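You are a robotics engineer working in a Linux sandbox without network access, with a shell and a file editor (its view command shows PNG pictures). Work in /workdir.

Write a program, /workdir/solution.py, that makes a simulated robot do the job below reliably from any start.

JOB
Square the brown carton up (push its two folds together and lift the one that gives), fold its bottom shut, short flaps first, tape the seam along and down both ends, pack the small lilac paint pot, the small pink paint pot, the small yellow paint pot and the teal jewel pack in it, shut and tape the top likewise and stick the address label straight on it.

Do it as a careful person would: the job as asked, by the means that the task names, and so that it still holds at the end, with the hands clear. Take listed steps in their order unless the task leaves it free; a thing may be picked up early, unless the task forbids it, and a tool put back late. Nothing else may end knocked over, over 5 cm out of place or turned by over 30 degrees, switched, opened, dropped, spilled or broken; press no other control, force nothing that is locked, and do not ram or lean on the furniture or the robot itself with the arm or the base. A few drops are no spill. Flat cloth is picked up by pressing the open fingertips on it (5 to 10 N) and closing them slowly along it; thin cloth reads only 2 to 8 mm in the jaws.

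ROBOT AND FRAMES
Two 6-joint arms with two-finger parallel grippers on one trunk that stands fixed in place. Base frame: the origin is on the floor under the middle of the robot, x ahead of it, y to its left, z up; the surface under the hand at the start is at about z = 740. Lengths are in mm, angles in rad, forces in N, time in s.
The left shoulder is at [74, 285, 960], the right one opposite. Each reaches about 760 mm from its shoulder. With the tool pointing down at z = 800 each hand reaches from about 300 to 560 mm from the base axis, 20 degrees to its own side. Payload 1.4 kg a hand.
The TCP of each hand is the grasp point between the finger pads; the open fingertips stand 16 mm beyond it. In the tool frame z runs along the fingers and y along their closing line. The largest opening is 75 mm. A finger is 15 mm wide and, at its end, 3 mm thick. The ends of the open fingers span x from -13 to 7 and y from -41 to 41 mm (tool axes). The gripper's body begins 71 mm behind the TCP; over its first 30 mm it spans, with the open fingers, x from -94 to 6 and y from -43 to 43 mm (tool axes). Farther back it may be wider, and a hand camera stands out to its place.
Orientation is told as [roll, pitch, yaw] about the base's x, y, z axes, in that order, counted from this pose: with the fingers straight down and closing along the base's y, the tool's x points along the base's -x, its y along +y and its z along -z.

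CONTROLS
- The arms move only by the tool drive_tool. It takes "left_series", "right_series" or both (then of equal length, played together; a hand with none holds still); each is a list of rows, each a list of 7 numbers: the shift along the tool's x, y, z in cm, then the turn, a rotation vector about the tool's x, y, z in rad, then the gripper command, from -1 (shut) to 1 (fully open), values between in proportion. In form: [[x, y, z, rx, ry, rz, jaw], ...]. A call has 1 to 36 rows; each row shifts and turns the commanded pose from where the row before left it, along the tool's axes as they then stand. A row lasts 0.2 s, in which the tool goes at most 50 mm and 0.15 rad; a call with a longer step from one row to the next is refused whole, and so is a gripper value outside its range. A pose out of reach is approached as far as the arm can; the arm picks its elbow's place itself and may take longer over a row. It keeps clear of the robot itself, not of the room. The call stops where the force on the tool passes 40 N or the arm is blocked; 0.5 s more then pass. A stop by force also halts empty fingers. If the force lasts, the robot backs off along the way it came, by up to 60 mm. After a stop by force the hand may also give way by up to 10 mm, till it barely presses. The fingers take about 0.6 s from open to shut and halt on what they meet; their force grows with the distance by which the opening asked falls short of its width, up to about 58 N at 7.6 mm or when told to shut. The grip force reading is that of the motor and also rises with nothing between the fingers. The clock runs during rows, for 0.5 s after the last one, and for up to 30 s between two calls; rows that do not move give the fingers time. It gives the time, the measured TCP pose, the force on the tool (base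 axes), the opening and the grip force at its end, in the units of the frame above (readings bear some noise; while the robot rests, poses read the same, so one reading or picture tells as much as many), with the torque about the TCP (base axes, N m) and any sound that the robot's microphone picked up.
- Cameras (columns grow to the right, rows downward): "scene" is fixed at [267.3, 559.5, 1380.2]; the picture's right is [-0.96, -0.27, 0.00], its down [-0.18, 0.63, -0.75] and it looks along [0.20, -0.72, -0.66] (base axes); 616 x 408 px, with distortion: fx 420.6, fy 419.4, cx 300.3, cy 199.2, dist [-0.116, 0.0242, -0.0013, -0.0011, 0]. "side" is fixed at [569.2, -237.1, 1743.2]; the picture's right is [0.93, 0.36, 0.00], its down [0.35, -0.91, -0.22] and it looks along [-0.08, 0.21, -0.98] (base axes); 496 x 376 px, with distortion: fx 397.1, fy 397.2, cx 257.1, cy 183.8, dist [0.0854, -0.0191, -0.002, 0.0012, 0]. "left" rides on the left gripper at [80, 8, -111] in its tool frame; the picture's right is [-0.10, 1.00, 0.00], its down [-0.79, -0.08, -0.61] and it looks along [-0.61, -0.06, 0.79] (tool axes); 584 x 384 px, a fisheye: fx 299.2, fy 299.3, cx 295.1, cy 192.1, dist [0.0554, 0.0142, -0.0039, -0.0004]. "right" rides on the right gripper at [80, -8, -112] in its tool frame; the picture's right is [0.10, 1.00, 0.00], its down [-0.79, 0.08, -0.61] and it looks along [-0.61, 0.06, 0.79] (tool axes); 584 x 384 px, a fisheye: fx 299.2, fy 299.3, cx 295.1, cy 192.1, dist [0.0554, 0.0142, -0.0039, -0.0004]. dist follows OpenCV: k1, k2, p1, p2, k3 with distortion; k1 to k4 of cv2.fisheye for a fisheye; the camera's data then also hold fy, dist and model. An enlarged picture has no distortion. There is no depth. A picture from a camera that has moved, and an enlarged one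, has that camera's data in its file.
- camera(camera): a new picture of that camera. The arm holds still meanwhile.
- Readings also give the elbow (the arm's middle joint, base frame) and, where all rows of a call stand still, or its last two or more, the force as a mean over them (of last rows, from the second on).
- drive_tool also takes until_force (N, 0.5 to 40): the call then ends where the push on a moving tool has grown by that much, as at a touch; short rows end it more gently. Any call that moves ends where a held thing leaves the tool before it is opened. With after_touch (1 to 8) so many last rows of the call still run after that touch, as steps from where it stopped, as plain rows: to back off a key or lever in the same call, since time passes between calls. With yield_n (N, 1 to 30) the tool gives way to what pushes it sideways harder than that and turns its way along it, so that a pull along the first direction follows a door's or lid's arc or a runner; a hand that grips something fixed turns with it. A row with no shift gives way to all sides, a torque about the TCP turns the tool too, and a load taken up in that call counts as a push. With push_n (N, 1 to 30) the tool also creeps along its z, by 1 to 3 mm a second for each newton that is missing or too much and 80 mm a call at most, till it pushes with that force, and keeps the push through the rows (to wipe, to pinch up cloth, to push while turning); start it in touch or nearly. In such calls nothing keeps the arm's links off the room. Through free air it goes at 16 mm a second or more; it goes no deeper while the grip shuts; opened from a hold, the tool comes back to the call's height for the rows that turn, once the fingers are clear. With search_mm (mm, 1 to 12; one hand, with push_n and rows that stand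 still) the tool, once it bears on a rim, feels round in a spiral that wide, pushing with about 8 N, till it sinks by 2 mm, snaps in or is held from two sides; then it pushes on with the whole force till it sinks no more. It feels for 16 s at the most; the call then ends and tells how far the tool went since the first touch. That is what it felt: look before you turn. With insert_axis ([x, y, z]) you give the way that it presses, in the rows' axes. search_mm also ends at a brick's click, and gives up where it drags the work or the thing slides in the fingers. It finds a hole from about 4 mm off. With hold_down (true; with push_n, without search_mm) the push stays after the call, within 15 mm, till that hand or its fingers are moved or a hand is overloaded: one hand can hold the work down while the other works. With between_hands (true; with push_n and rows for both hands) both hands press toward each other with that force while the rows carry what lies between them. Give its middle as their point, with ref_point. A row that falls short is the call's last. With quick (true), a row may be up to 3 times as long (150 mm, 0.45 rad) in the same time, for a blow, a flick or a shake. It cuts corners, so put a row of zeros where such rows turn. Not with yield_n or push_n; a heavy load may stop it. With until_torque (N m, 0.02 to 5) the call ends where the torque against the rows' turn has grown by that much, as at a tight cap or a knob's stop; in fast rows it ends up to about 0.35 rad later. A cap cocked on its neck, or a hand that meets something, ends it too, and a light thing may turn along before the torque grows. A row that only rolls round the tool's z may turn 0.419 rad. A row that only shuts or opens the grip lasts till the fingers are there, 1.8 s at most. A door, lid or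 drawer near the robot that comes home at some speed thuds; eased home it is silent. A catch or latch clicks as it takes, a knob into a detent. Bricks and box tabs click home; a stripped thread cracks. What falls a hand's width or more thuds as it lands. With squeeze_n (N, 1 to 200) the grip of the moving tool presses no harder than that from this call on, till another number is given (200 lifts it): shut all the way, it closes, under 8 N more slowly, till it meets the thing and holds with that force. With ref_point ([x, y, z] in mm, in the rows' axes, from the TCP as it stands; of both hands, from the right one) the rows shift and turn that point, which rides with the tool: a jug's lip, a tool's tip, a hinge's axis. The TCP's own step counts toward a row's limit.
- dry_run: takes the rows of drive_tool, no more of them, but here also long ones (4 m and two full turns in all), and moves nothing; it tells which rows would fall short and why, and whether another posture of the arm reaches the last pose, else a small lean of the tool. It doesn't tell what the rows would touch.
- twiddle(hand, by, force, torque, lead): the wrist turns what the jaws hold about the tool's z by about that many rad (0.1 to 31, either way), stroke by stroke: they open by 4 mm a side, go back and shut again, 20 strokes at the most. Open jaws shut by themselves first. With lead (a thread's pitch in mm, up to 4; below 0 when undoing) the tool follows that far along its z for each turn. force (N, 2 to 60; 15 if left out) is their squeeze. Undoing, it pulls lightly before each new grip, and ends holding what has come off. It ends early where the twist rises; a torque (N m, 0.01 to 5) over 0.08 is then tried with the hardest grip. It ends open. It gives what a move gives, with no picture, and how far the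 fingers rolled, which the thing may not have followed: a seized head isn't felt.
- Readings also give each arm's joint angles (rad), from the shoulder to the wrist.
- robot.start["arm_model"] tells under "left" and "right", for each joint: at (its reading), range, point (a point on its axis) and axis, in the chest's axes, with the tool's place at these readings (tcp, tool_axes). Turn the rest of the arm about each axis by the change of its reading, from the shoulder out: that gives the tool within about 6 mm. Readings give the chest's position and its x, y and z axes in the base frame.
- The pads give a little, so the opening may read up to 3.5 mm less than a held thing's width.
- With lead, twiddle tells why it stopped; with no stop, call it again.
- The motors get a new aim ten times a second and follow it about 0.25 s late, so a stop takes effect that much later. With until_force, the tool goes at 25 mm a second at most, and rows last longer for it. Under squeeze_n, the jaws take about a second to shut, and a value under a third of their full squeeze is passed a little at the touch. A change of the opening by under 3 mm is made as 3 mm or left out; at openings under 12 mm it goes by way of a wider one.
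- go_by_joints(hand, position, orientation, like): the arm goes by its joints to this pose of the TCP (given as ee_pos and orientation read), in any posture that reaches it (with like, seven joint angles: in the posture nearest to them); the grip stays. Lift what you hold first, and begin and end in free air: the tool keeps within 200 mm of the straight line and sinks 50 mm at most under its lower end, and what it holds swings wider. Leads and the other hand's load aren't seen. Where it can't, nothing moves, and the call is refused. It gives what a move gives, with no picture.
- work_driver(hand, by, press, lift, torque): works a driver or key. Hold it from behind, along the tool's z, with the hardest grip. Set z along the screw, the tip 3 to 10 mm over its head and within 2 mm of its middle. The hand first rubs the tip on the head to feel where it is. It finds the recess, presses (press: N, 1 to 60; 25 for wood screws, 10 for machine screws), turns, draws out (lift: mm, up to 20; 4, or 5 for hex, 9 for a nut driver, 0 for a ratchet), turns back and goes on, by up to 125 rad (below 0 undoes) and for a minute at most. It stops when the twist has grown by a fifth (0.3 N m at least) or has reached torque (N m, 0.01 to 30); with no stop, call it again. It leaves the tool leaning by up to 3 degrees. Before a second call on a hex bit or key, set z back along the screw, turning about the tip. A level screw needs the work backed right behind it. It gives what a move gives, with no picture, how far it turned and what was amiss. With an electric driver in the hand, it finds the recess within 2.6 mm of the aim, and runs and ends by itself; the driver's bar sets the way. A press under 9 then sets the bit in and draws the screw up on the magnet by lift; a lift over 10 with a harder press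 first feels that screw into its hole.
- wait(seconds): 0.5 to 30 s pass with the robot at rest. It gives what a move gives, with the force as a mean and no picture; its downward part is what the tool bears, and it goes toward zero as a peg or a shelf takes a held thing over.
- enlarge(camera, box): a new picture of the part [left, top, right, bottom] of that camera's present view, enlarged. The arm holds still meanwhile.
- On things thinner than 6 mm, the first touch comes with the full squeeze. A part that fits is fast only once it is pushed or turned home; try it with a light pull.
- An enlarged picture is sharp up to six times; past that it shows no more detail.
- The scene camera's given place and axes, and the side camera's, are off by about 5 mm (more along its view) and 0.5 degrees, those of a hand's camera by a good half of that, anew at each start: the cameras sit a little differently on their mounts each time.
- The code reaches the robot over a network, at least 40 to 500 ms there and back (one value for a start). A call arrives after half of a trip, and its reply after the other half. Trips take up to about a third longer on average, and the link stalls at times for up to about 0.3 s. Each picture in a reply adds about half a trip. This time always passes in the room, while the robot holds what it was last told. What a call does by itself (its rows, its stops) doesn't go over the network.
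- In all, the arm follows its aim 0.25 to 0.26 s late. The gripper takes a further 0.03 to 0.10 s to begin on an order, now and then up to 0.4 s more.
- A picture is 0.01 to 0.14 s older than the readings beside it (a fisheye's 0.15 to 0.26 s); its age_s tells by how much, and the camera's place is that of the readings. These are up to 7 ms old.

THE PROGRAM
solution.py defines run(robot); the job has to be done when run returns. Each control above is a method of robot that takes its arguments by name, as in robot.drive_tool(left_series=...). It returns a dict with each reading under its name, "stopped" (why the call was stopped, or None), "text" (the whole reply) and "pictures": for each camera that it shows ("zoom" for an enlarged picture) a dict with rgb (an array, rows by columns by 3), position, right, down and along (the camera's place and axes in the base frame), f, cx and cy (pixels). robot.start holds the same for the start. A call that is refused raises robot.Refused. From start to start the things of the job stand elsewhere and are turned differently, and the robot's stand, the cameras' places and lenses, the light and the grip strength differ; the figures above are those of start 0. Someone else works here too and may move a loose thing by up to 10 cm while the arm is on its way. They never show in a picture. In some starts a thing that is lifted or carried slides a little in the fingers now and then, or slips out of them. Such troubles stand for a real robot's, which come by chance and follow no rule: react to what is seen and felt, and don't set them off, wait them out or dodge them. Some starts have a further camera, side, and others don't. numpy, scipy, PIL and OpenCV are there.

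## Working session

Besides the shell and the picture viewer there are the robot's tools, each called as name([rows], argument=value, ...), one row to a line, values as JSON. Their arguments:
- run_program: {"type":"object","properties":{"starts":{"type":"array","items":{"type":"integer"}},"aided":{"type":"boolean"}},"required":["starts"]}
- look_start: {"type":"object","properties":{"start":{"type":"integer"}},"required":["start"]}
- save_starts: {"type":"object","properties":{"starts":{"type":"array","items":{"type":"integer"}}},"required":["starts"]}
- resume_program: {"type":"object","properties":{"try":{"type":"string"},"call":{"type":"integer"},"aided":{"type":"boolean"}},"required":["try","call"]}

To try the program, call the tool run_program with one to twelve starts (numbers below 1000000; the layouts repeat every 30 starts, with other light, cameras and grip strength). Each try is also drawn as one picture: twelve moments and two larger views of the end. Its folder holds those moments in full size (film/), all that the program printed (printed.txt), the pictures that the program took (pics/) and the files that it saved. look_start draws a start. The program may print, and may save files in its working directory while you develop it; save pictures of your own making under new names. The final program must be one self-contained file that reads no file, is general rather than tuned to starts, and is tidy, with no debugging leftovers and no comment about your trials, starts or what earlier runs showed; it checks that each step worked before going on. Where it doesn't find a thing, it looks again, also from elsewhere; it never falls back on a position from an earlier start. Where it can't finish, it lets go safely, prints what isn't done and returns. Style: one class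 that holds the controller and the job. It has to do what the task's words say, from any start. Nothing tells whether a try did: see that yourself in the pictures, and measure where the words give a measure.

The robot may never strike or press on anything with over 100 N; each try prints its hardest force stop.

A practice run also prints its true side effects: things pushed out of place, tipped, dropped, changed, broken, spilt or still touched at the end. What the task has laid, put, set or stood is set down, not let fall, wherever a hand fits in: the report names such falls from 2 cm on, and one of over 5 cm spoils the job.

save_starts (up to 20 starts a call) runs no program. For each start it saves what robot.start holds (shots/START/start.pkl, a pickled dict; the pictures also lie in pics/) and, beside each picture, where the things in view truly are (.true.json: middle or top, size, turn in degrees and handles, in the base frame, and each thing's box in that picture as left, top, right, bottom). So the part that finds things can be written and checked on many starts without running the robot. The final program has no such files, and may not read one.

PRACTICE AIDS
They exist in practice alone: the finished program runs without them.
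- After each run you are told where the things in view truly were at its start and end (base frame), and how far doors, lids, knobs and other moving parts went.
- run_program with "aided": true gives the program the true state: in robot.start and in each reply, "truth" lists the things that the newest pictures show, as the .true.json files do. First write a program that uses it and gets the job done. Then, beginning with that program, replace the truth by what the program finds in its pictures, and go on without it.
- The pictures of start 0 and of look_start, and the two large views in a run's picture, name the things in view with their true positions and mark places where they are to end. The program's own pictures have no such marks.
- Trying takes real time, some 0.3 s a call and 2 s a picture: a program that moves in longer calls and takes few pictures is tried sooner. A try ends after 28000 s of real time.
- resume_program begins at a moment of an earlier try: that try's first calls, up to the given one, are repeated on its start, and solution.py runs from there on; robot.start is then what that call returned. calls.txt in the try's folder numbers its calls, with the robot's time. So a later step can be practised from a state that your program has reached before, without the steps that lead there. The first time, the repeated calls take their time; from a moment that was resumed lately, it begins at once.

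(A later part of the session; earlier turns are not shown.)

```bash
cd /workdir; cat src/b_see.py src/c_motion.py
```

```text
# ---------------------------------------------------------------- finding things

# Log red/green and log blue/green of each colour, counted from the table's, and how far they may be off.
COLOURS = {'green': (0, 0, .11, .09), 'brown': (.42, -.2, .19, .19), 'lilac': (.38, .6, .25, .28),
           'pink': (.88, .48, .32, .24), 'yellow': (.33, -1.5, .25, .8), 'teal': (-.8, .17, .55, .2),
           'red': (1.05, .08, .42, .22), 'plain': (.18, .11, .12, .12)}
MAP_LOW, MAP_STEP, MAP_SIZE = vec(80, -620), 4, (220, 330)
Place = namedtuple('Place', 'at yaw shape match doubt', defaults=((), 1, None))


def tints(rgb):
    logs = np.log(cv2.GaussianBlur(rgb.astype(np.float32), (0, 0), .6) + 3)
    return np.dstack([logs[..., 0] - logs[..., 1], logs[..., 2] - logs[..., 1], logs[..., 1]])


def table_tint(pictures):
    pixels = np.vstack([tints(rgb)[::4, ::4].reshape(-1, 3) for rgb in pictures])
    return np.median(pixels[(abs(pixels[:, 0] + .25) < .15) & (pixels[:, 1] < -.02) & (pixels[:, 2] > 4)], 0)


def likeness(tint, colour):
    """How much (0 to 1) each pixel is of a colour; 'dark' and 'white' are kinds of plain."""
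    if colour in ('dark', 'white'):
        light = np.clip(tint[..., 2] / .3 + 2.5, 0, 1)
        return (1 - light) * likeness(tint * .5 + (.09, .055, 0), 'plain') if colour == 'dark' else light * likeness(tint, 'plain')
    red, blue, by_red, by_blue = COLOURS[colour]
    return np.clip(2 - 1.5 * np.hypot((tint[..., 0] - red) / by_red, (tint[..., 1] - blue) / by_blue), 0, 1)


def in_view(view, points, pixels):
    inside = (pixels >= 1).all(-1) & (pixels < vec(view.rgb.shape[1::-1]) - 2).all(-1)
    return inside & (unit(points - view.at) @ view.R[:, 2] > .3)


def votes(views, colour, z):
    """A map of the plane at height z: positive where the views show the colour, negative where they show another."""
    points = grid(vec(*MAP_LOW, z), vec(0, MAP_STEP, 0), vec(MAP_STEP, 0, 0), *MAP_SIZE[::-1])
    total, weight = 0, .5
    for view in views:
        pixels = project(view, points)
        tint, seen = lookup(view.tint, pixels), in_view(view, points, pixels)
        like = likeness(tint, colour)
        other = np.maximum(likeness(tint, 'green'), .4 * (1 - likeness(tint, 'dark'))) * (1 - like)
        total, weight = total + seen * (like - other), weight + seen * (like + other)
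    return (total / weight).astype(np.float32)


def scout(views, marks, yaws, allowed):
    """The best place and yaw for a pattern of (colour, height, points) among the allowed cells of the map."""
    maps = [np.pad(votes(views, colour, z), 100, constant_values=-1) for colour, z, _ in marks]
    best = Place(None, 0, (), -1)
    for yaw in yaws:
        score = np.zeros(MAP_SIZE, np.float32)
        for plane, (_, _, points) in zip(maps, marks):
            for i, j in (vec(points) @ turn('z', yaw)[:2, :2].T / MAP_STEP + 100.5).astype(int):
                score += plane[i:i + MAP_SIZE[0], j:j + MAP_SIZE[1]] / len(points) / len(marks)
        cell = np.unravel_index(np.where(allowed, score, -1).argmax(), MAP_SIZE)
        if score[cell] > best.match:
            best = Place(vec(*(MAP_LOW + vec(cell) * MAP_STEP), 0), yaw, (), score[cell])
    return best


def outline(faces):
    """Points all round each face (faces by points by 3)."""
    count = max(1, 40 // faces.shape[1])
    shares = ((np.arange(count) + .5) / count)[:, None]
    sides = faces[:, :, None] + (np.roll(faces, -1, 1) - faces)[:, :, None] * shares
    return sides.reshape(len(faces), -1, 3)


def edges(view, colour, faces, reach):
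    """Where the picture has the silhouette of some faces: which outline points show, their normals, and by how
    many pixels the edge lies outside of each (nan where there is none)."""
    points, corners = outline(faces), project(view, faces)
    pixels, count = project(view, points), points.shape[1] // faces.shape[1]
    along = unit(project(view, points + np.repeat(np.roll(faces, -1, 1) - faces, count, 1) * .01) - pixels + 1e-9)
    mask = np.zeros(view.rgb.shape[:2], np.uint8)
    for ends, sides in zip(corners, pixels.reshape(*corners.shape[:2], count, 2)):
        ring = np.concatenate([ends[:, None], sides], 1).reshape(-1, 2)
        cv2.fillPoly(mask, [np.round(ring * 8).astype(np.int32)], 1, shift=3)
    mask = cv2.morphologyEx(mask, cv2.MORPH_CLOSE, disc(3))
    normals = along[..., ::-1] * (1, -1)
    side = (lookup(mask, pixels - 2.5 * normals, cv2.INTER_NEAREST).astype(int)
            - lookup(mask, pixels + 2.5 * normals, cv2.INTER_NEAREST))
    shown = (side != 0) & in_view(view, points, pixels + 4 * normals) & in_view(view, points, pixels - 4 * normals)
    normals = (normals * side[..., None])[shown]
    if not shown.any():
        return shown, normals, np.zeros(0)
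    steps = np.arange(-reach - 3, reach + 4)
    line = pixels[shown][:, None] + normals[:, None] * steps[:, None]
    tint = lookup(view.tint, line)
    like = ndimage.maximum_filter1d(likeness(tint, colour), 1, 1)
    hidden = likeness(tint, 'dark') * (colour != 'white') + ~in_view(view, points[shown][:, None], line)
    window = np.lib.stride_tricks.sliding_window_view(like, 7, 1)
    drop = (window[..., :3].sum(-1) - window[..., 4:].sum(-1)) / 3
    best = (drop - .3 * abs(steps[3:-3]) / reach).argmax(1)
    rows = np.arange(len(best))
    inside, outside = window[rows, best, :2].mean(1), window[rows, best, 5:].mean(1)
    share = np.clip((window[rows, best] - outside[:, None]) / np.maximum(inside - outside, .1)[:, None], 0, 1)
    offsets = steps[best] + share.sum(1) - .5
    offsets[(drop[rows, best] < .4) | (hidden[rows, best + 5] + hidden[rows, best + 6] > .6)] = np.nan
    clear = hidden[:, reach:reach + 7].sum(1) < 1
    shown[shown] = clear
    return shown, normals[clear], offsets[clear]


def fit(views, model, place, spread, lift=.01):
    """Refine a place by laying the model's silhouettes on the pictures' edges.

    model(*shape) gives (colour, faces) pairs in the thing's frame; spread is how far x and y, the yaw and each
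    number of the shape may be off. With lift, the height is let free by so much.
    """
    def posed(x):
        return [(colour, faces @ turn('z', x[3]).T + x[:3]) for colour, faces in model(*x[4:])]

    first = x = np.r_[place.at, place.yaw, place.shape]
    spread = vec(spread[0], spread[0], lift, *spread[1:])
    for reach in (16, 12, 8, 5, 4, 3, 3):
        parts, nudged = posed(x), [posed(x + d) for d in np.diag(spread) * 1e-2]
        rows, misses = [np.c_[np.eye(len(x)), (first - x) / spread]], [np.full(1, np.nan)]
        for view, (k, (colour, faces)) in itertools.product(views, enumerate(parts)):
            shown, normals, offsets = edges(view, colour, faces, reach)
            found = np.isfinite(offsets)
            misses.append(offsets)
            if found.any():
                pixels = project(view, vec([outline(part[k][1])[shown][found] for part in [parts] + nudged]))
                slopes = ((pixels[1:] - pixels[0]) * normals[found]).sum(-1).T * 100
                weight = 1 / np.sqrt(1 + (offsets[found] / (reach / 3)) ** 2) / max(1, reach / 4)
                rows.append(np.c_[slopes, offsets[found]] * weight[:, None] / math.sqrt(1 + found.sum() / 20))
        rows = np.vstack(rows)
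        doubt = np.linalg.inv(rows[:, :-1].T @ rows[:, :-1])
        x = x + doubt @ rows[:, :-1].T @ rows[:, -1] * spread
    return Place(x[:3], x[3], x[4:], np.mean(abs(np.concatenate(misses)) < 2), np.sqrt(np.diag(doubt)) * spread)


def ring(radius, x=0, y=0, count=12):
    angles = np.arange(count) * 2 * math.pi / count
    return np.c_[x + radius * np.cos(angles), y + radius * np.sin(angles)]


def lattice(xs, ys):
    return vec(list(itertools.product(xs, ys)))


def flat(points, z):
    return np.c_[points, np.full(len(points), z)][None]


def slab(x0, x1, y0, y1, low, high):
    """The faces of a box."""
    plan = [(x0, y0), (x1, y0), (x1, y1), (x0, y1)]
    sides = [[(*a, low), (*b, low), (*b, high), (*a, high)] for a, b in zip(plan, plan[1:] + plan[:1])]
    return np.vstack([flat(plan, high), sides])


LENGTH, WIDTH, HEIGHT, FLAP, BOARD = 220, 150, 101, 76, 3.5      # the carton's inside, and its flaps
RIM = {'bottom': TABLE + FLAP + HEIGHT, 'top': TABLE + 2 + HEIGHT}      # of the long flaps' hinges, by the end that is up


def walls(opening):
    """For each wall of the carton's cross-section, a long one first: its ends and its outward normal."""
    along, across = vec(LENGTH, 0, 0), WIDTH * heading(180 - opening)
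    corners = -along / 2 + vec([0 * along, along, along + across, across])
    return [(a, b, np.cross(unit(b - a), UP)) for a, b in zip(corners, np.roll(corners, -1, 0))]


def lying_carton(opening):
    """x runs from the middle of the wall that it lies on toward the fold that stays down."""
    depth = (HEIGHT / 2 + FLAP) * UP
    faces = vec([vec([a - depth, b - depth, b + depth, a + depth]) + out * BOARD for a, b, out in walls(opening)])
    return [('brown', faces[..., [0, 2, 1]] + UP * (TABLE + BOARD))]


def standing_carton(rim, opening, *flaps):
    """The flaps at the upper end, in the order: right, far, left, near, as seen along x."""
    faces = []
    for k, ((a, b, out), angle) in enumerate(zip(walls(opening), flaps)):
        hinge, slot = UP * (rim - 4 * (k % 2)), unit(b - a) * 2
        tip = hinge + FLAP * (UP * math.cos(deg(angle)) - out * math.sin(deg(angle)))
        faces += [vec([a + UP * TABLE, b + UP * TABLE, b + hinge, a + hinge]) + out * BOARD,
                  vec([a + slot + hinge, b - slot + hinge, b - slot + tip, a + slot + tip]) + out * BOARD * .7]
    return [('brown', vec(faces) - WIDTH / 2 * heading(180 - opening))]


# For each small thing: its pattern, the yaws to try, its model, and the blocks (low, high) that it fills.
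Kind = namedtuple('Kind', 'marks yaws model blocks')
KINDS = {f'{colour} pot': Kind([(colour, 778, ring(10)), ('white', 778, ring(20))], [0],
                               lambda colour=colour: [(colour, flat(ring(16.5, count=20), 778))],
                               [((-21, -21, TABLE), (21, 21, 778))]) for colour in ('lilac', 'pink', 'yellow')}
KINDS['jewel pack'] = Kind([('teal', 766, lattice((-31, 31), (-18, 0, 18))), ('teal', 750, lattice((-28, 0, 28), (-15, 15)))],
                           range(0, 180, 10), lambda: [('teal', slab(-35, 35, -22.5, 22.5, TABLE, 766))],
                           [((-35, -23, TABLE), (35, 23, 766))])
KINDS['label'] = Kind([('white', 815, lattice((-52, -25, 0, 25, 52), (-33, 33))),
                       ('dark', 815, np.vstack([lattice((-15, 20, 55), (-48, 48)), lattice([70], (-30, 0, 30))]))],
                      range(-60, 80, 6), lambda: [('white', flat([(-57, -38), (57, -38), (57, 38), (-57, 38)], 815))],
                      [((-36, -60, TABLE), (88, 60, 815)), ((-57, -38, 813), (0, 38, 816))])
KINDS['tape gun'] = Kind([('red', 798, ring(24, -105, 60)), ('red', 772, lattice(range(-290, -180, 20), (28, 38)))],
                         range(-30, 110, 4), lambda: [('red', flat(ring(38, -105, 60, 20), 798)),
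                                                      ('red', slab(-300, -164, 22, 44, 748, 782))],
                         [((-300, 22, TABLE), (-160, 44, 783)), ((-160, 5, TABLE), (-50, 114, 798)),
                          ((-60, -13, TABLE), (13, 50, 795))])


class Packer:
    """The controller and the job."""

    def __init__(self, robot):
        self.robot = robot
        self.reply = robot.start
        self.fixed = [name for name in robot.start['pictures'] if name not in HANDS]
        self.error = {name: np.zeros(18 if name in HANDS else 6) for name in (*HANDS, *self.fixed)}
        self.mount, self.clear, self.command, self.goal, self.bias = {}, {}, {}, {}, {}
        self.load = dict.fromkeys(HANDS)
        self.contact = dict.fromkeys(HANDS, 10 * UP)
        self.cargo = dict.fromkeys(HANDS)
        self.things = {}
        for hand in HANDS:
            p, R = self.reading(hand)
            view = make_view(hand, robot.start['pictures'][hand])
            self.mount[hand] = (view.at - p) @ R, R.T @ view.R
            self.goal[hand] = Way(jaw=OPEN)
            self.adopt(hand)

    # ------------------------------------------------------------ motion

    def call(self, control, **arguments):
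        reply = getattr(self.robot, control)(**arguments)
        if 'left_ee_pos' in reply:
            self.reply = reply
        return reply

    def reading(self, hand):
        angles = Rotation.from_euler('xyz', self.reply[hand + '_orientation'])
        return vec(self.reply[hand + '_ee_pos']), angles.as_matrix() @ FINGERS_DOWN

    def width(self, hand):
        return self.reply[hand + '_width']

    def joints(self, hand):
        """The joints as read, and the torques that they bear."""
        q = inverse(hand, *self.reading(hand))[0]
        beyond = inverse(hand, *self.command[hand])[0] - q
        return q, own_weight(chain(hand, q)) + GAIN * (beyond - np.clip(beyond, -FRICTION, FRICTION) * .7)

    @staticmethod
    def deviation(error, torque):
        """True joint angles less those read."""
        return error[6:12] - FLEX * torque - PLAY * np.tanh(torque / GAIN / .01)

    def true_pose(self, hand, joints, error):
        p, R = chain(hand, joints[0] + self.deviation(error, joints[1]))[:2]
        return BASE[hand] + error[:3] + rot(error[3:6]) @ (p - BASE[hand]), rot(error[3:6]) @ R

    def pose(self, hand):
        return self.true_pose(hand, self.joints(hand), self.error[hand])

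    def solve(self, hand, pose):
        """The true joint angles for a pose, and their margin."""
        shift, tilt = self.error[hand][:3], rot(self.error[hand][3:6])
        return inverse(hand, BASE[hand] + (pose[0] - BASE[hand] - shift) @ tilt, tilt.T @ pose[1])

    def adopt(self, hand):
        """Take the place where a hand stands as its goal."""
        self.command[hand] = self.reading(hand)
        self.bias[hand] = np.zeros(6)
        self.goal[hand] = Way(*self.pose(hand), self.goal[hand].jaw, np.zeros(3))

    def order(self, hand, q, bias, force):
        """The pose to command so that the arm truly stands at q while it exerts the force."""
        c = chain(hand, q)
        torque = joint_torque(c, c.p + c.R @ self.contact[hand], force)
        if self.load[hand]:
            weight, centre = self.load[hand]
            torque = torque + joint_torque(c, c.p + c.R @ centre, weight * UP)
        q = q + bias + torque / GAIN - self.deviation(self.error[hand], own_weight(c) + torque)
        return chain(hand, np.clip(q, Q_MIN + .004, Q_MAX - .004))[:2]

    @staticmethod
    def between(hand, a, b, count, by_joints=False):
        """So many even steps from pose a to pose b."""
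        shares = np.arange(1, count + 1) / count
        if by_joints:
            qa, qb = inverse(hand, *a[:2])[0], inverse(hand, *b[:2])[0]
            return [chain(hand, qa + (qb - qa) * s)[:2] for s in shares[:-1]] + [tuple(b[:2])]
        w = rot_vector(a[1].T @ b[1])
        return [(a[0] + (b[0] - a[0]) * s, a[1] @ rot(w * s)) for s in shares]

    @staticmethod
    def stride(a, b, step, swing):
        return max(norm(b[0] - a[0]) / step, norm(rot_vector(a[1].T @ b[1])) / swing)

    def move(self, left=None, right=None, step=25, swing=.1, by_joints=False, hold=0, **options):
        """Lead the hands together through their waypoints; returns why they stopped, if they did."""
        routes = {h: w if isinstance(w, list) else [w] for h, w in zip(HANDS, (left, right)) if w is not None}
        paths = {h: [self.goal[h]] for h in routes}
        for i in range(max(map(len, routes.values()))):
            ends = {h: Way(*(old if new is None else new
                             for new, old in zip(Way(*route[min(i, len(route) - 1)]), paths[h][-1])))
                    for h, route in routes.items()}
            count = max(1, *(math.ceil(norm(ends[h].force - paths[h][-1].force) / 3) for h in routes))
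            while True:
                legs = {h: self.between(h, paths[h][-1], ends[h], count, by_joints) for h in routes}
                excess = max(self.stride(a, b, step, swing)
                             for h in routes for a, b in zip([paths[h][-1]] + legs[h], legs[h]))
                if excess <= 1.001:
                    break
                count = max(count + 1, int(count * excess))
            for h in routes:
                forces = np.linspace(paths[h][-1].force, ends[h].force, count + 1)[1:]
                paths[h] += [Way(*pose, ends[h].jaw, force) for pose, force in zip(legs[h], forces)]
        plans = {}
        for h, path in paths.items():
            path += [path[-1]] * hold
            solved = [self.solve(h, way) for way in path]
            if min(margin for _, margin in solved[1:]) < min(solved[0][1], 0) - .06:
                raise Trouble(f'a pose is out of the {h} arm\'s reach')
            bias, plans[h] = self.bias[h], []
            for (before, _), (q, _), way in zip(solved, solved[1:], path[1:]):
                bias = np.clip(bias + 4 * (q - before), np.minimum(bias, -FRICTION), np.maximum(bias, FRICTION))
                plans[h].append((self.order(h, q, bias, way.force), way, bias))
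        return self.play(plans, **options)

    def play(self, plans, **options):
        """Send planned commands as rows, in as many calls as they take."""
        rows, states = {h: [] for h in plans}, {h: [] for h in plans}
        now = dict(self.command)
        for steps in zip(*plans.values()):
            count = 1 + int(max(self.stride(now[h], step[0], 49, .147) for h, step in zip(plans, steps)))
            for h, (command, way, bias) in zip(plans, steps):
                for pose in self.between(h, now[h], command, count):
                    p, R = now[h]
                    rows[h].append(np.r_[(pose[0] - p) @ R / 10, rot_vector(R.T @ pose[1]),
                                         np.clip(2 * way.jaw / OPEN - 1, -1, 1)].tolist())
                    states[h].append((pose, way, bias))
                    now[h] = pose
        for first in range(0, len(rows[h]), 36):
            reply = self.call('drive_tool', **{h + '_series': rows[h][first:first + 36] for h in plans}, **options)
            for h in plans:
                self.command[h], self.goal[h], self.bias[h] = states[h][first:first + 36][-1]
            if reply['stopped'] or 'commanded pose is now' in reply['text'] or 'out of reach' in reply['text']:
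                for h in plans:
                    self.adopt(h)
                return reply['stopped'] or 'ended early'
        return None

    def settle(self, *hands, tolerance=1.5, tries=2):
        """Work off what friction leaves between free hands and their goals."""
        for _ in range(tries):
            plans = {}
            for h in hands:
                way, pose = self.goal[h], self.pose(h)
                if self.stride(pose, way, tolerance, .012) > 1:
                    q, bias = self.solve(h, way)[0], self.bias[h]
                    lack = q - self.solve(h, pose)[0]
                    bias = bias + np.clip(3 * lack, np.minimum(-FRICTION - bias, lack), np.maximum(FRICTION - bias, lack))
                    bias = np.clip(bias, -4 * FRICTION, 4 * FRICTION)
                    plans[h] = [(self.order(h, q, bias, way.force), way, bias)] * 2
            if not plans:
                return
            self.play(plans)

    def swing_to(self, left=None, right=None, hold=0):
        return self.move(left, right, step=45, swing=.14, by_joints=True, hold=hold)

    def gaps(self, hand, q, ignore=(), jaw=None):
        """Room (mm) that a posture leaves to the table, the robot itself and each thing."""
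        other = HANDS[hand == 'left']
        own = body(chain(hand, q), self.goal[hand].jaw if jaw is None else jaw, self.cargo[hand])
        gaps = [(own[:, 2] - own[:, 3]).min() - TABLE, clearance(own, CHEST).min() + 14,
                clearance(own[:-11], SHOULDER[hand]).min() + 14]
        if other not in ignore:
            theirs = body(chain(other, self.solve(other, self.goal[other])[0]), self.goal[other].jaw, self.cargo[other])
            gaps.append((spatial.distance.cdist(own[:, :3], theirs[:, :3]) - own[:, 3:] - theirs[:, 3]).min())
        return vec(gaps + [clearance(own, part).min() for name, parts in self.things.items()
                           if name not in ignore for part in parts])

    def ease(self, hand, ways, ignore=()):
        """The least room that some poses leave, with 0.01 rad to a joint's limit counted as 1 mm."""
        solved = [self.solve(hand, way) for way in ways]
        least = 100 * min(margin for _, margin in solved)
        if least < 0:
            return least - 1000
        return min(least, *(self.gaps(hand, q, ignore, way.jaw).min() for (q, _), way in zip(solved, ways)))

    def route(self, hand, way):
        """Waypoints that lead a hand to a pose round everything known."""
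        now = self.goal[hand]
        jaw = max(now.jaw, way.jaw or 0)
        start, end = self.solve(hand, now)[0], self.solve(hand, way)[0]
        need = np.minimum(22, np.minimum(self.gaps(hand, start, jaw=jaw), self.gaps(hand, end, jaw=jaw)) - 3)

        def free(a, b):
            count = 2 + int(abs((b - a) * vec(1, 1, 1, .6, .5, .4)).max() / .03)
            shares = (np.arange(count) * .618 + .5) % 1
            return all((self.gaps(hand, a + (b - a) * s, jaw=jaw) >= need).all() for s in shares)

        def pose_of(q):
            return Way(*self.true_pose(hand, (q, np.zeros(6)), np.r_[self.error[hand][:6], np.zeros(6)]), way.jaw)

        if free(start, end):
            return [way]
        rng = np.random.default_rng(0)
        seen = [start], [end]
        for k in range(1500):
            middle = (start, end, (start + end) / 2)[k % 3]
            q = np.clip(middle + rng.normal(size=6) * min(.15 + k / 300, .9) + vec(0, -.2, 0, 0, 0, 0), Q_MIN + .1, Q_MAX - .1)
            if (self.gaps(hand, q, jaw=jaw) < need).any():
                continue
            for side in (0, 1):
                if free(seen[side][0], q):
                    for mate in sorted(seen[1 - side], key=lambda m: norm(m - q) + norm(m - seen[1 - side][0]))[:4]:
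                        if free(q, mate):
                            vias = (mate, q) if side else (q, mate)
                            return [pose_of(via) for via in vias if via is not start and via is not end] + [way]
                    seen[side].append(q)
        raise Trouble(f'the {hand} arm finds no way round the things on the table')

    def travel(self, hold=0, **ways):
        """Take one hand after the other to its pose."""
        for hand, way in ways.items():
            for _ in range(3):
                if not self.swing_to(**{hand: self.route(hand, way)}, hold=hold):
                    break
            else:
                raise Trouble(f'the {hand} arm is held up on its way')

    def grip(self, hand, jaw, **options):
        return self.move(**{hand: Way(jaw=jaw)}, hold=4, **options)

    def begin(self):
        """Make the commanded poses known, then clear the table's view."""
        for h in HANDS:
            self.call('go_by_joints', hand=h, position=self.reply[h + '_ee_pos'],
                      orientation=self.reply[h + '_orientation'])
        self.swing_to(**PARK)
```

```bash
cd /workdir; cat src/d_calib.py dev/tail.py dev/see1.py build.sh
```

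```text
    # ------------------------------------------------------------ calibration

    def snap(self, name):
        """A picture with its camera's place as told, and the joints at that moment."""
        view = make_view(name, self.call('camera', camera=name)['pictures'][name])
        return view, self.joints(name) if name in HANDS else None

    def place(self, shot, error=None):
        """A shot's view with the camera where it truly is."""
        view, joints = shot
        error = self.error[view.name] if error is None else error
        if joints is None:
            return view._replace(at=view.at + error[:3], R=rot(error[3:6]) @ view.R)
        p, R = self.true_pose(view.name, joints, error)
        offset, axes = self.mount[view.name]
        return view._replace(at=p + R @ (offset + error[12:15]), R=R @ rot(error[15:]) @ axes)

    def look(self, name):
        return self.place(self.snap(name))

    def survey(self):
        """Pictures of the table from the fixed cameras and from many postures of both arms."""
        shots = [self.snap(name) for name in self.fixed]
        for postures in zip(*SURVEY.values()):
            self.swing_to(*(Way(*chain(h, vec(q))[:2], OPEN) for h, q in zip(HANDS, postures)), hold=5)
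            shots += [self.snap(h) for h in HANDS]
        return shots

    def find_fingers(self, hand, shots):
        """Note which pixels the open fingers leave clear; returns the rays to their tips."""
        views = [view for view, _ in shots if view.name == hand]
        grey = np.sort([cv2.cvtColor(view.rgb, cv2.COLOR_RGB2GRAY) for view in views], 0)[-2].astype(np.float32)
        own = views[0]._replace(at=self.mount[hand][0], R=self.mount[hand][1])
        rays = []
        for tip in FINGERTIPS:
            points = grid(tip + vec(0, -12, 16), vec(0, .25, 0), vec(0, 0, -.25), 97, 140)
            patch = lookup(grey, project(own, points), cv2.INTER_CUBIC)
            dark, light = np.percentile(patch[-20:], 10), np.median(patch[:60])
            blobs = ndimage.label(patch < (dark + light) / 2)[0]
            finger = blobs == np.bincount(blobs[-1], blobs[-1] > 0).argmax()
            top = np.argmax(finger.sum(1) >= 4)
            column = np.nonzero(finger[top:top + 8])[1].mean()
            rays.append(sight(own, project(own, points[top, round(column)])))
        blobs = ndimage.label(grey < np.median(grey) * .6)[0]
        fingers = np.isin(blobs, [blobs[tuple(project(own, tip - 25 * UP)[::-1].astype(int))] for tip in FINGERTIPS])
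        shadow = np.maximum.accumulate(fingers & (blobs > 0), 0)
        self.clear[hand] = cv2.erode((~shadow).astype(np.uint8), disc(4))
        return vec(rays)

    def features(self, view, plane):
        """Landmarks of a view as they lie on a plane: their points and descriptors."""
        origin, across, down, *_ = plane
        pixels = project(view, grid(*plane))
        grey = lookup(cv2.cvtColor(view.rgb, cv2.COLOR_RGB2GRAY), pixels, cv2.INTER_CUBIC)
        clear = self.clear.get(view.name, np.ones(view.rgb.shape[:2], np.uint8))
        sift = cv2.SIFT_create(contrastThreshold=.015)
        found = sift.detect(grey, cv2.erode(lookup(clear, pixels, cv2.INTER_NEAREST), disc(3)))
        found = list({k.pt: cv2.KeyPoint(*k.pt, k.size, 0, k.response, k.octave) for k in found if k.size < 14}.values())
        if len(found) < 8:
            return np.zeros((0, 3)), None
        found, descriptors = sift.compute(grey, found)
        uv = vec([k.pt for k in found]) - .25
        return origin + uv[:, :1] * across + uv[:, 1:] * down, descriptors

    def tracks(self, views, plane):
        """Landmarks seen in several views: view index, landmark index and point of each sighting."""
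        found = [self.features(view, plane) for view in views]
        first = np.cumsum([0] + [len(points) for points, _ in found])
        flat, links = unit(vec(plane[1:3])).T, [np.zeros((0, 2), int)]
        for (i, (a, da)), (j, (b, db)) in itertools.combinations(enumerate(found), 2):
            if da is None or db is None:
                continue
            pairs = np.array([(m.queryIdx, m.trainIdx) for m, other in cv2.BFMatcher().knnMatch(da, db, k=2)
                              if m.distance < .72 * other.distance and norm(a[m.queryIdx] - b[m.trainIdx]) < 200])
            if len(pairs) >= 8:
                fits = cv2.findHomography(a[pairs[:, 0]] @ flat, b[pairs[:, 1]] @ flat, cv2.RANSAC, 2.5)[1]
                if fits is not None and fits.sum() >= 8:
                    links.append(pairs[fits.ravel() > 0] + first[[i, j]])
        links = np.vstack(links)
        graph = sparse.coo_matrix((np.ones(len(links)), links.T), (first[-1],) * 2)
        mark = sparse.csgraph.connected_components(graph, directed=False)[1]
        seen_by = np.repeat(np.arange(len(views)), np.diff(first))
        _, pair, repeats = np.unique(mark * len(views) + seen_by, return_inverse=True, return_counts=True)
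        good = repeats[pair] == 1
        good &= np.bincount(mark, good)[mark] >= 3
        return seen_by[good], mark[good], np.vstack([points for points, _ in found])[good]

    def adjust(self, shots, tips, planes):
        """Bundle adjustment of the cameras' and joints' errors; returns the landmarks."""
        views = [self.place(shot) for shot in shots]
        parts = [self.tracks(views, plane) for plane in planes]
        seen_by, points = (np.concatenate([part[k] for part in parts]) for k in (0, 2))
        mark = np.unique(np.concatenate([part[1] * len(parts) + k for k, part in enumerate(parts)]), return_inverse=True)[1]
        if len(mark) < 200:
            raise Trouble('the cameras see too little to calibrate the arms')
        rays = np.einsum('nij,ni->nj', vec([v.R for v in views])[seen_by], unit(points - vec([v.at for v in views])[seen_by]))
        gather = sparse.csr_matrix((np.ones(len(mark)), (mark, np.arange(len(mark)))))
        marks = gather @ points / np.bincount(mark)[:, None]
        spread = np.concatenate([HAND_SPREAD if name in HANDS else FIXED_SPREAD for name in self.error])
        ends = np.cumsum([len(e) for e in self.error.values()])
        span = {name: slice(end - len(e), end) for (name, e), end in zip(self.error.items(), ends)}
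        x = np.concatenate(list(self.error.values()))

        def tip_misses(x):
            return np.ravel([unit(FINGERTIPS - self.mount[h][0] - x[span[h]][12:15])
                             - tips[h] @ (rot(x[span[h]][15:]) @ self.mount[h][1]).T for h in HANDS]) / .002

        for round_ in range(14):
            views, slopes = [], np.zeros((len(shots), 6, len(x)))
            for shot, slope in zip(shots, slopes):
                part = span[shot[0].name]
                views.append(self.place(shot, x[part]))
                for k, nudge in enumerate(np.diag(spread[part]) * 1e-3, part.start):
                    other = self.place(shot, x[part] + nudge)
                    slope[:, k] = np.r_[other.at - views[-1].at, rot_vector(other.R @ views[-1].R.T)] * 1e3
            offsets = marks[mark] - vec([v.at for v in views])[seen_by]
            toward, seen = unit(offsets), np.einsum('nij,nj->ni', vec([v.R for v in views])[seen_by], rays)
            miss = toward - seen
            weight = 150 / np.sqrt(1 + (norm(miss) / max(.002, .1 * .5 ** round_)) ** 2)[:, None, None]
            by_mark = (np.eye(3) - toward[:, :, None] * toward[:, None]) / norm(offsets)[:, None, None] * weight
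            by_error = np.concatenate([-by_mark, skew(seen) * weight], 2) @ slopes[seen_by]
            rows = np.concatenate([by_error, miss[:, :, None] * weight], 2)
            own = (gather @ (by_mark.transpose(0, 2, 1) @ by_mark).reshape(len(mark), -1)).reshape(-1, 3, 3)
            mixed = (gather @ (by_mark.transpose(0, 2, 1) @ rows).reshape(len(mark), -1)).reshape(len(marks), 3, -1)
            solved = np.linalg.solve(own + 1e-5 * np.eye(3), mixed)
            at_tips = np.c_[vec([tip_misses(x + d) - tip_misses(x) for d in np.diag(spread) * 1e-3]).T * 1e3, tip_misses(x)]
            rows = np.vstack([rows.reshape(-1, len(x) + 1), at_tips, np.c_[np.eye(len(x)), x / spread]])
            system = rows.T @ rows - np.einsum('nia,nib->ab', mixed, solved)
            change = -np.linalg.solve(system[:-1, :-1], system[:-1, -1])
            x = x + change * spread
            marks = marks - solved @ np.r_[change, 1]
        self.error = {name: x[part] for name, part in span.items()}
        return marks[gather @ (norm(miss) < .004) >= 3]

    def calibrate(self, shots):
        """Find the errors of the joints and cameras, and the face of the instruction card."""
        tips = {h: self.find_fingers(h, shots) for h in HANDS}
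        top = vec(880, 620, TABLE + 8), vec(0, -1.4, 0), vec(-1.4, 0, 0), 800, 480
        middle, facing, size = vec(770, 190, 870), turn('z', 18) @ vec(-.81, 0, .59), vec(1150, 620)
        for _ in range(2):
            across = unit(np.cross(UP, facing)) * 1.3
            down = np.cross(across, facing)
            card = middle - (across * size[0] + down * size[1]) / 2.6, across, down, *size / 1.3
            marks = self.adjust(shots, tips, [top, card])
            high = marks[(marks[:, 2] > TABLE + 40) & (marks[:, 2] < TABLE + 280)]
            if len(high) < 30:
                break
            trios = high[np.random.default_rng(0).integers(len(high), size=(300, 3))]
            normals = unit(np.cross(trios[:, 1] - trios[:, 0], trios[:, 2] - trios[:, 0]) + 1e-6)
            near = abs(normals @ high.T - (normals * trios[:, 0]).sum(1)[:, None]) < 4
            face = high[near[near.sum(1).argmax()]]
            middle, size = np.percentile(face, (2, 98), 0).mean(0), vec(520, 420)
            facing = np.linalg.svd(face - face.mean(0), full_matrices=False)[2][2]
            facing = facing * np.sign(facing[2])
        self.card = middle, bearing(-facing)
        for h in HANDS:
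            self.goal[h] = Way(*self.pose(h), *self.goal[h][2:])

    def shift_world(self, shift, tilt, centre):
        """Move all cameras and both arms together by a small shift and a small turn about the centre."""
        for name, error in self.error.items():
            own = BASE[name] if name in HANDS else vec(self.robot.start['pictures'][name]['position'])
            error[:6] += np.r_[shift + np.cross(tilt, own - centre), tilt]



# ================================================================ DEV ONLY
import pickle, re, sys, os, time, traceback
np.set_printoptions(precision=1, suppress=True, linewidth=170)
LOG = open('log.txt', 'a')
def log(*a): print(*a, file=LOG, flush=True)
class Dev(Packer):
    n = 0; T = {}; verbose = False
    def call(s, control, **k):
        r = super().call(control, **k); s.n += 1
        s.T = dict(s.T, **{t['name']: t for t in r.get('truth', [])}); s.fresh = {t['name']: t for t in r.get('truth', [])}
        if 'left_ee_pos' in r:
            notes = [l for l in r['text'].split('\n') if l.strip() and not re.match(r'(t:|left_|right_|chest|left joints|right joints|pictures|hardest|stops so)', l)]
            if notes or r['stopped']: log(f'#{s.n} note:', repr(r['stopped']), *notes)
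        return r
    def move(s, left=None, right=None, **k):
        st = super().move(left, right, **k)
        if s.verbose: s.report(*[h for h, w in zip(HANDS, (left, right)) if w is not None])
        return st
    def look(s, name):
        v = super().look(name); os.makedirs('views', exist_ok=True); keep(f'views/{s.n:03d}_{name}', (v, s.fresh)); return v
    def report(s, *hands):
        for h in hands:
            p, R = s.pose(h); log(f'#{s.n}', h[0], 'at', p, 'err', p - s.goal[h].p, 'rot', np.degrees(rot_vector(R @ s.goal[h].R.T)), 'F', vec(s.reply.get(h + '_mean force', s.reply[h + '_ft_force'])), 'w', s.width(h))
    def save(s, name=''):
        d = {k: v for k, v in s.__dict__.items() if k not in ('robot', 'reply')}
        pickle.dump(pack(d), open(f'st_{s.n}.pkl', 'wb')); log('== saved', name, 'at call', s.n, 't', s.reply['t']); print('saved', name, s.n)
    def restore(s, run, n): s.__dict__.update(unpack(pickle.load(open(f'/workdir/runs/{run}/st_{n}.pkl', 'rb'))))
    def bl(s, *a):
        T = getattr(s, 'fresh', {}); o = ''
        for n, t in sorted(T.items(), key=lambda x: x[0].split()[::-1]):
            if 'now' in t and abs(t['now']) > 1.5 and not (n.endswith('wall') and abs(t['now'] - 90) < 3): o += ' ' + ''.join(w[0] for w in n.split()[2:]).rstrip('f') + '=%d' % t['now']
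        t = T.get('brown carton inside'); c = T.get('brown carton')
        log(f'#{s.n}', *a, 'T:', o, t and (t['top'], t['yaw']), c and c.get('tilt'))
def pack(x):
    if isinstance(x, tuple) and hasattr(x, '_fields'): return ('__nt__', type(x).__name__, [pack(v) for v in x])
    if isinstance(x, dict): return {k: pack(v) for k, v in x.items()}
    if isinstance(x, (list, tuple)): return type(x)(pack(v) for v in x)
    return x
def unpack(x):
    if isinstance(x, tuple) and len(x) == 3 and isinstance(x[0], str) and x[0] == '__nt__': return globals()[x[1]](*[unpack(v) for v in x[2]])
    if isinstance(x, dict): return {k: unpack(v) for k, v in x.items()}
    if isinstance(x, (list, tuple)): return type(x)(unpack(v) for v in x)
    return x
def keep(name, x): pickle.dump(pack(x), open(name + '.pkl', 'wb'))
def fetch(f): return unpack(pickle.load(open(f, 'rb')))
def resume(robot, run=None, n=0):
    s = Dev.__new__(Dev); s.robot = robot; s.reply = robot.start
    s.contact = dict.fromkeys(HANDS, 10 * UP); s.cargo = dict.fromkeys(HANDS); s.things = {}
    if run: s.restore(run, n); return s
    shots, s.mount, s.T, s.fixed = fetch('/workdir/runs/040_start24/shots.pkl'); s.error, s.clear = fetch('/workdir/v/err24.pkl')
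    s.command, s.bias, s.load, s.n = {}, {}, dict.fromkeys(HANDS), n; s.goal = {h: Way(jaw=robot.start[h + '_width']) for h in HANDS}
    for h in HANDS:
        s.call('go_by_joints', hand=h, position=s.reply[h + '_ee_pos'], orientation=s.reply[h + '_orientation'])
    for h in HANDS: s.adopt(h)
    return s
def zoom(s, name, P, w=80):
    v = s.__dict__.setdefault('fx', {}).get(name) if name in s.fixed else None
    if v is None: v = s.fx[name] = s.look(name)
    hh, ww = v.rgb.shape[:2]; u, t = project(v, P); u = np.clip(u, w, ww - w); t = np.clip(t, w * hh / ww, hh - w * hh / ww)
    return s.call('enlarge', camera=name, box=[int(u - w), int(t - w * hh / ww), int(u + w), int(t + w * hh / ww)])['pictures']['zoom']
def boxT(s):
    t = s.T.get('brown carton inside'); return vec(t['top']), t['yaw']
def marg(h, ways): return min(inverse(h, w[0], w[1])[1] for w in ways)
def peek(s, hand, P, d, az, tilt, roll=0):
    "hand pose whose camera has P a little above its picture centre, d away"
    R = aim(az, tilt, roll); o, A = s.mount[hand]
    return Way(vec(P) - R @ (A @ unit(vec(0, -.3, 1))) * d - R @ o, R, OPEN)
def ortho(v, o, G, x0, x1, y0, y1, z, k=.5):
    "plane z of frame (o,G); x to the right, y up; ticks every 10/50"
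    im = lookup(v.rgb, project(v, grid(o + G @ vec(x0, y1, z), G[:, 0] * k, -G[:, 1] * k, (x1 - x0) / k, (y1 - y0) / k)), cv2.INTER_CUBIC).copy()
    for x in range(-(-x0 // 10) * 10, x1, 10):
        for y in range(-(-y0 // 10) * 10, y1, 10):
            cv2.circle(im, (int((x - x0) / k), int((y1 - y) / k)), 1 if x % 50 == 0 and y % 50 == 0 else 0, (255, 255, 0), -1)
        if x % 50 == 0: cv2.putText(im, str(x), (int((x - x0) / k) - 8, 10), 0, .33, (255, 255, 255))
    for y in range(-(-y0 // 50) * 50, y1, 50): cv2.putText(im, str(y), (0, int((y1 - y) / k) + 3), 0, .33, (255, 255, 255))
    return im
def show(ims, cols=2, name='a'):
    h, w = max(i.shape[0] for i in ims), max(i.shape[1] for i in ims); W = np.zeros((h * -(-len(ims) // cols), w * cols, 3), np.uint8)
    for k, i in enumerate(ims): W[k // cols * h:k // cols * h + i.shape[0], k % cols * w:k % cols * w + i.shape[1]] = i if i.ndim == 3 else i[..., None]
    cv2.imwrite(f'/workdir/v/{name}.png', W[:, :, ::-1])
from S import *
import lay
def load(n):
    f=f'/workdir/v/views{n}.pkl'
    if os.path.exists(f): return fetch(f)
    shots,mount,T,fixed=fetch(f'/workdir/runs/040_start{n}/shots.pkl')
    class R: start=lay.start(n)
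    s=Dev(R); s.mount=mount; s.calibrate(shots); views=[s.place(x) for x in shots]
    cast={k:table_tint([v.rgb for v in views if v.name==k]) for k in s.error}
    views=[v._replace(tint=tints(v.rgb)-cast[v.name].astype(np.float32)) for v in views]; T=dict(lay.truth(n),**T)
    keep(f[:-4],(views,T,s.card)); return views,T,s.card
def classes(v):
    C=dict(green=(0,140,0),brown=(200,120,40),lilac=(160,100,255),pink=(255,80,200),yellow=(255,255,0),teal=(0,220,220),red=(255,0,0),white=(255,255,255),dark=(60,60,120))
    return np.clip(sum(likeness(v.tint,k)[...,None]*vec(c) for k,c in C.items()),0,255).astype(np.uint8)
if __name__=='__main__':
    ims=[]
    for n,ks in ((24,(0,4,9,14)),(6,(0,2,9,15)),(1,(0,3,8,17))):
        views,T,card=load(n); ims+=[cv2.resize(classes(views[k]),(440,290),interpolation=cv2.INTER_AREA) for k in ks]
    show(ims,4)
#!/bin/bash
# build.sh [experiment.py] : solution.py = src/* (+ dev tail + experiment); dev/S.py = importable copy
cd /workdir
cat src/[a-y]_*.py dev/tail.py > dev/S.py
if [ -n "$1" ]; then cat dev/S.py "$1" > solution.py; else cat src/[a-z]_*.py > solution.py; fi
python3 -m py_compile solution.py
```

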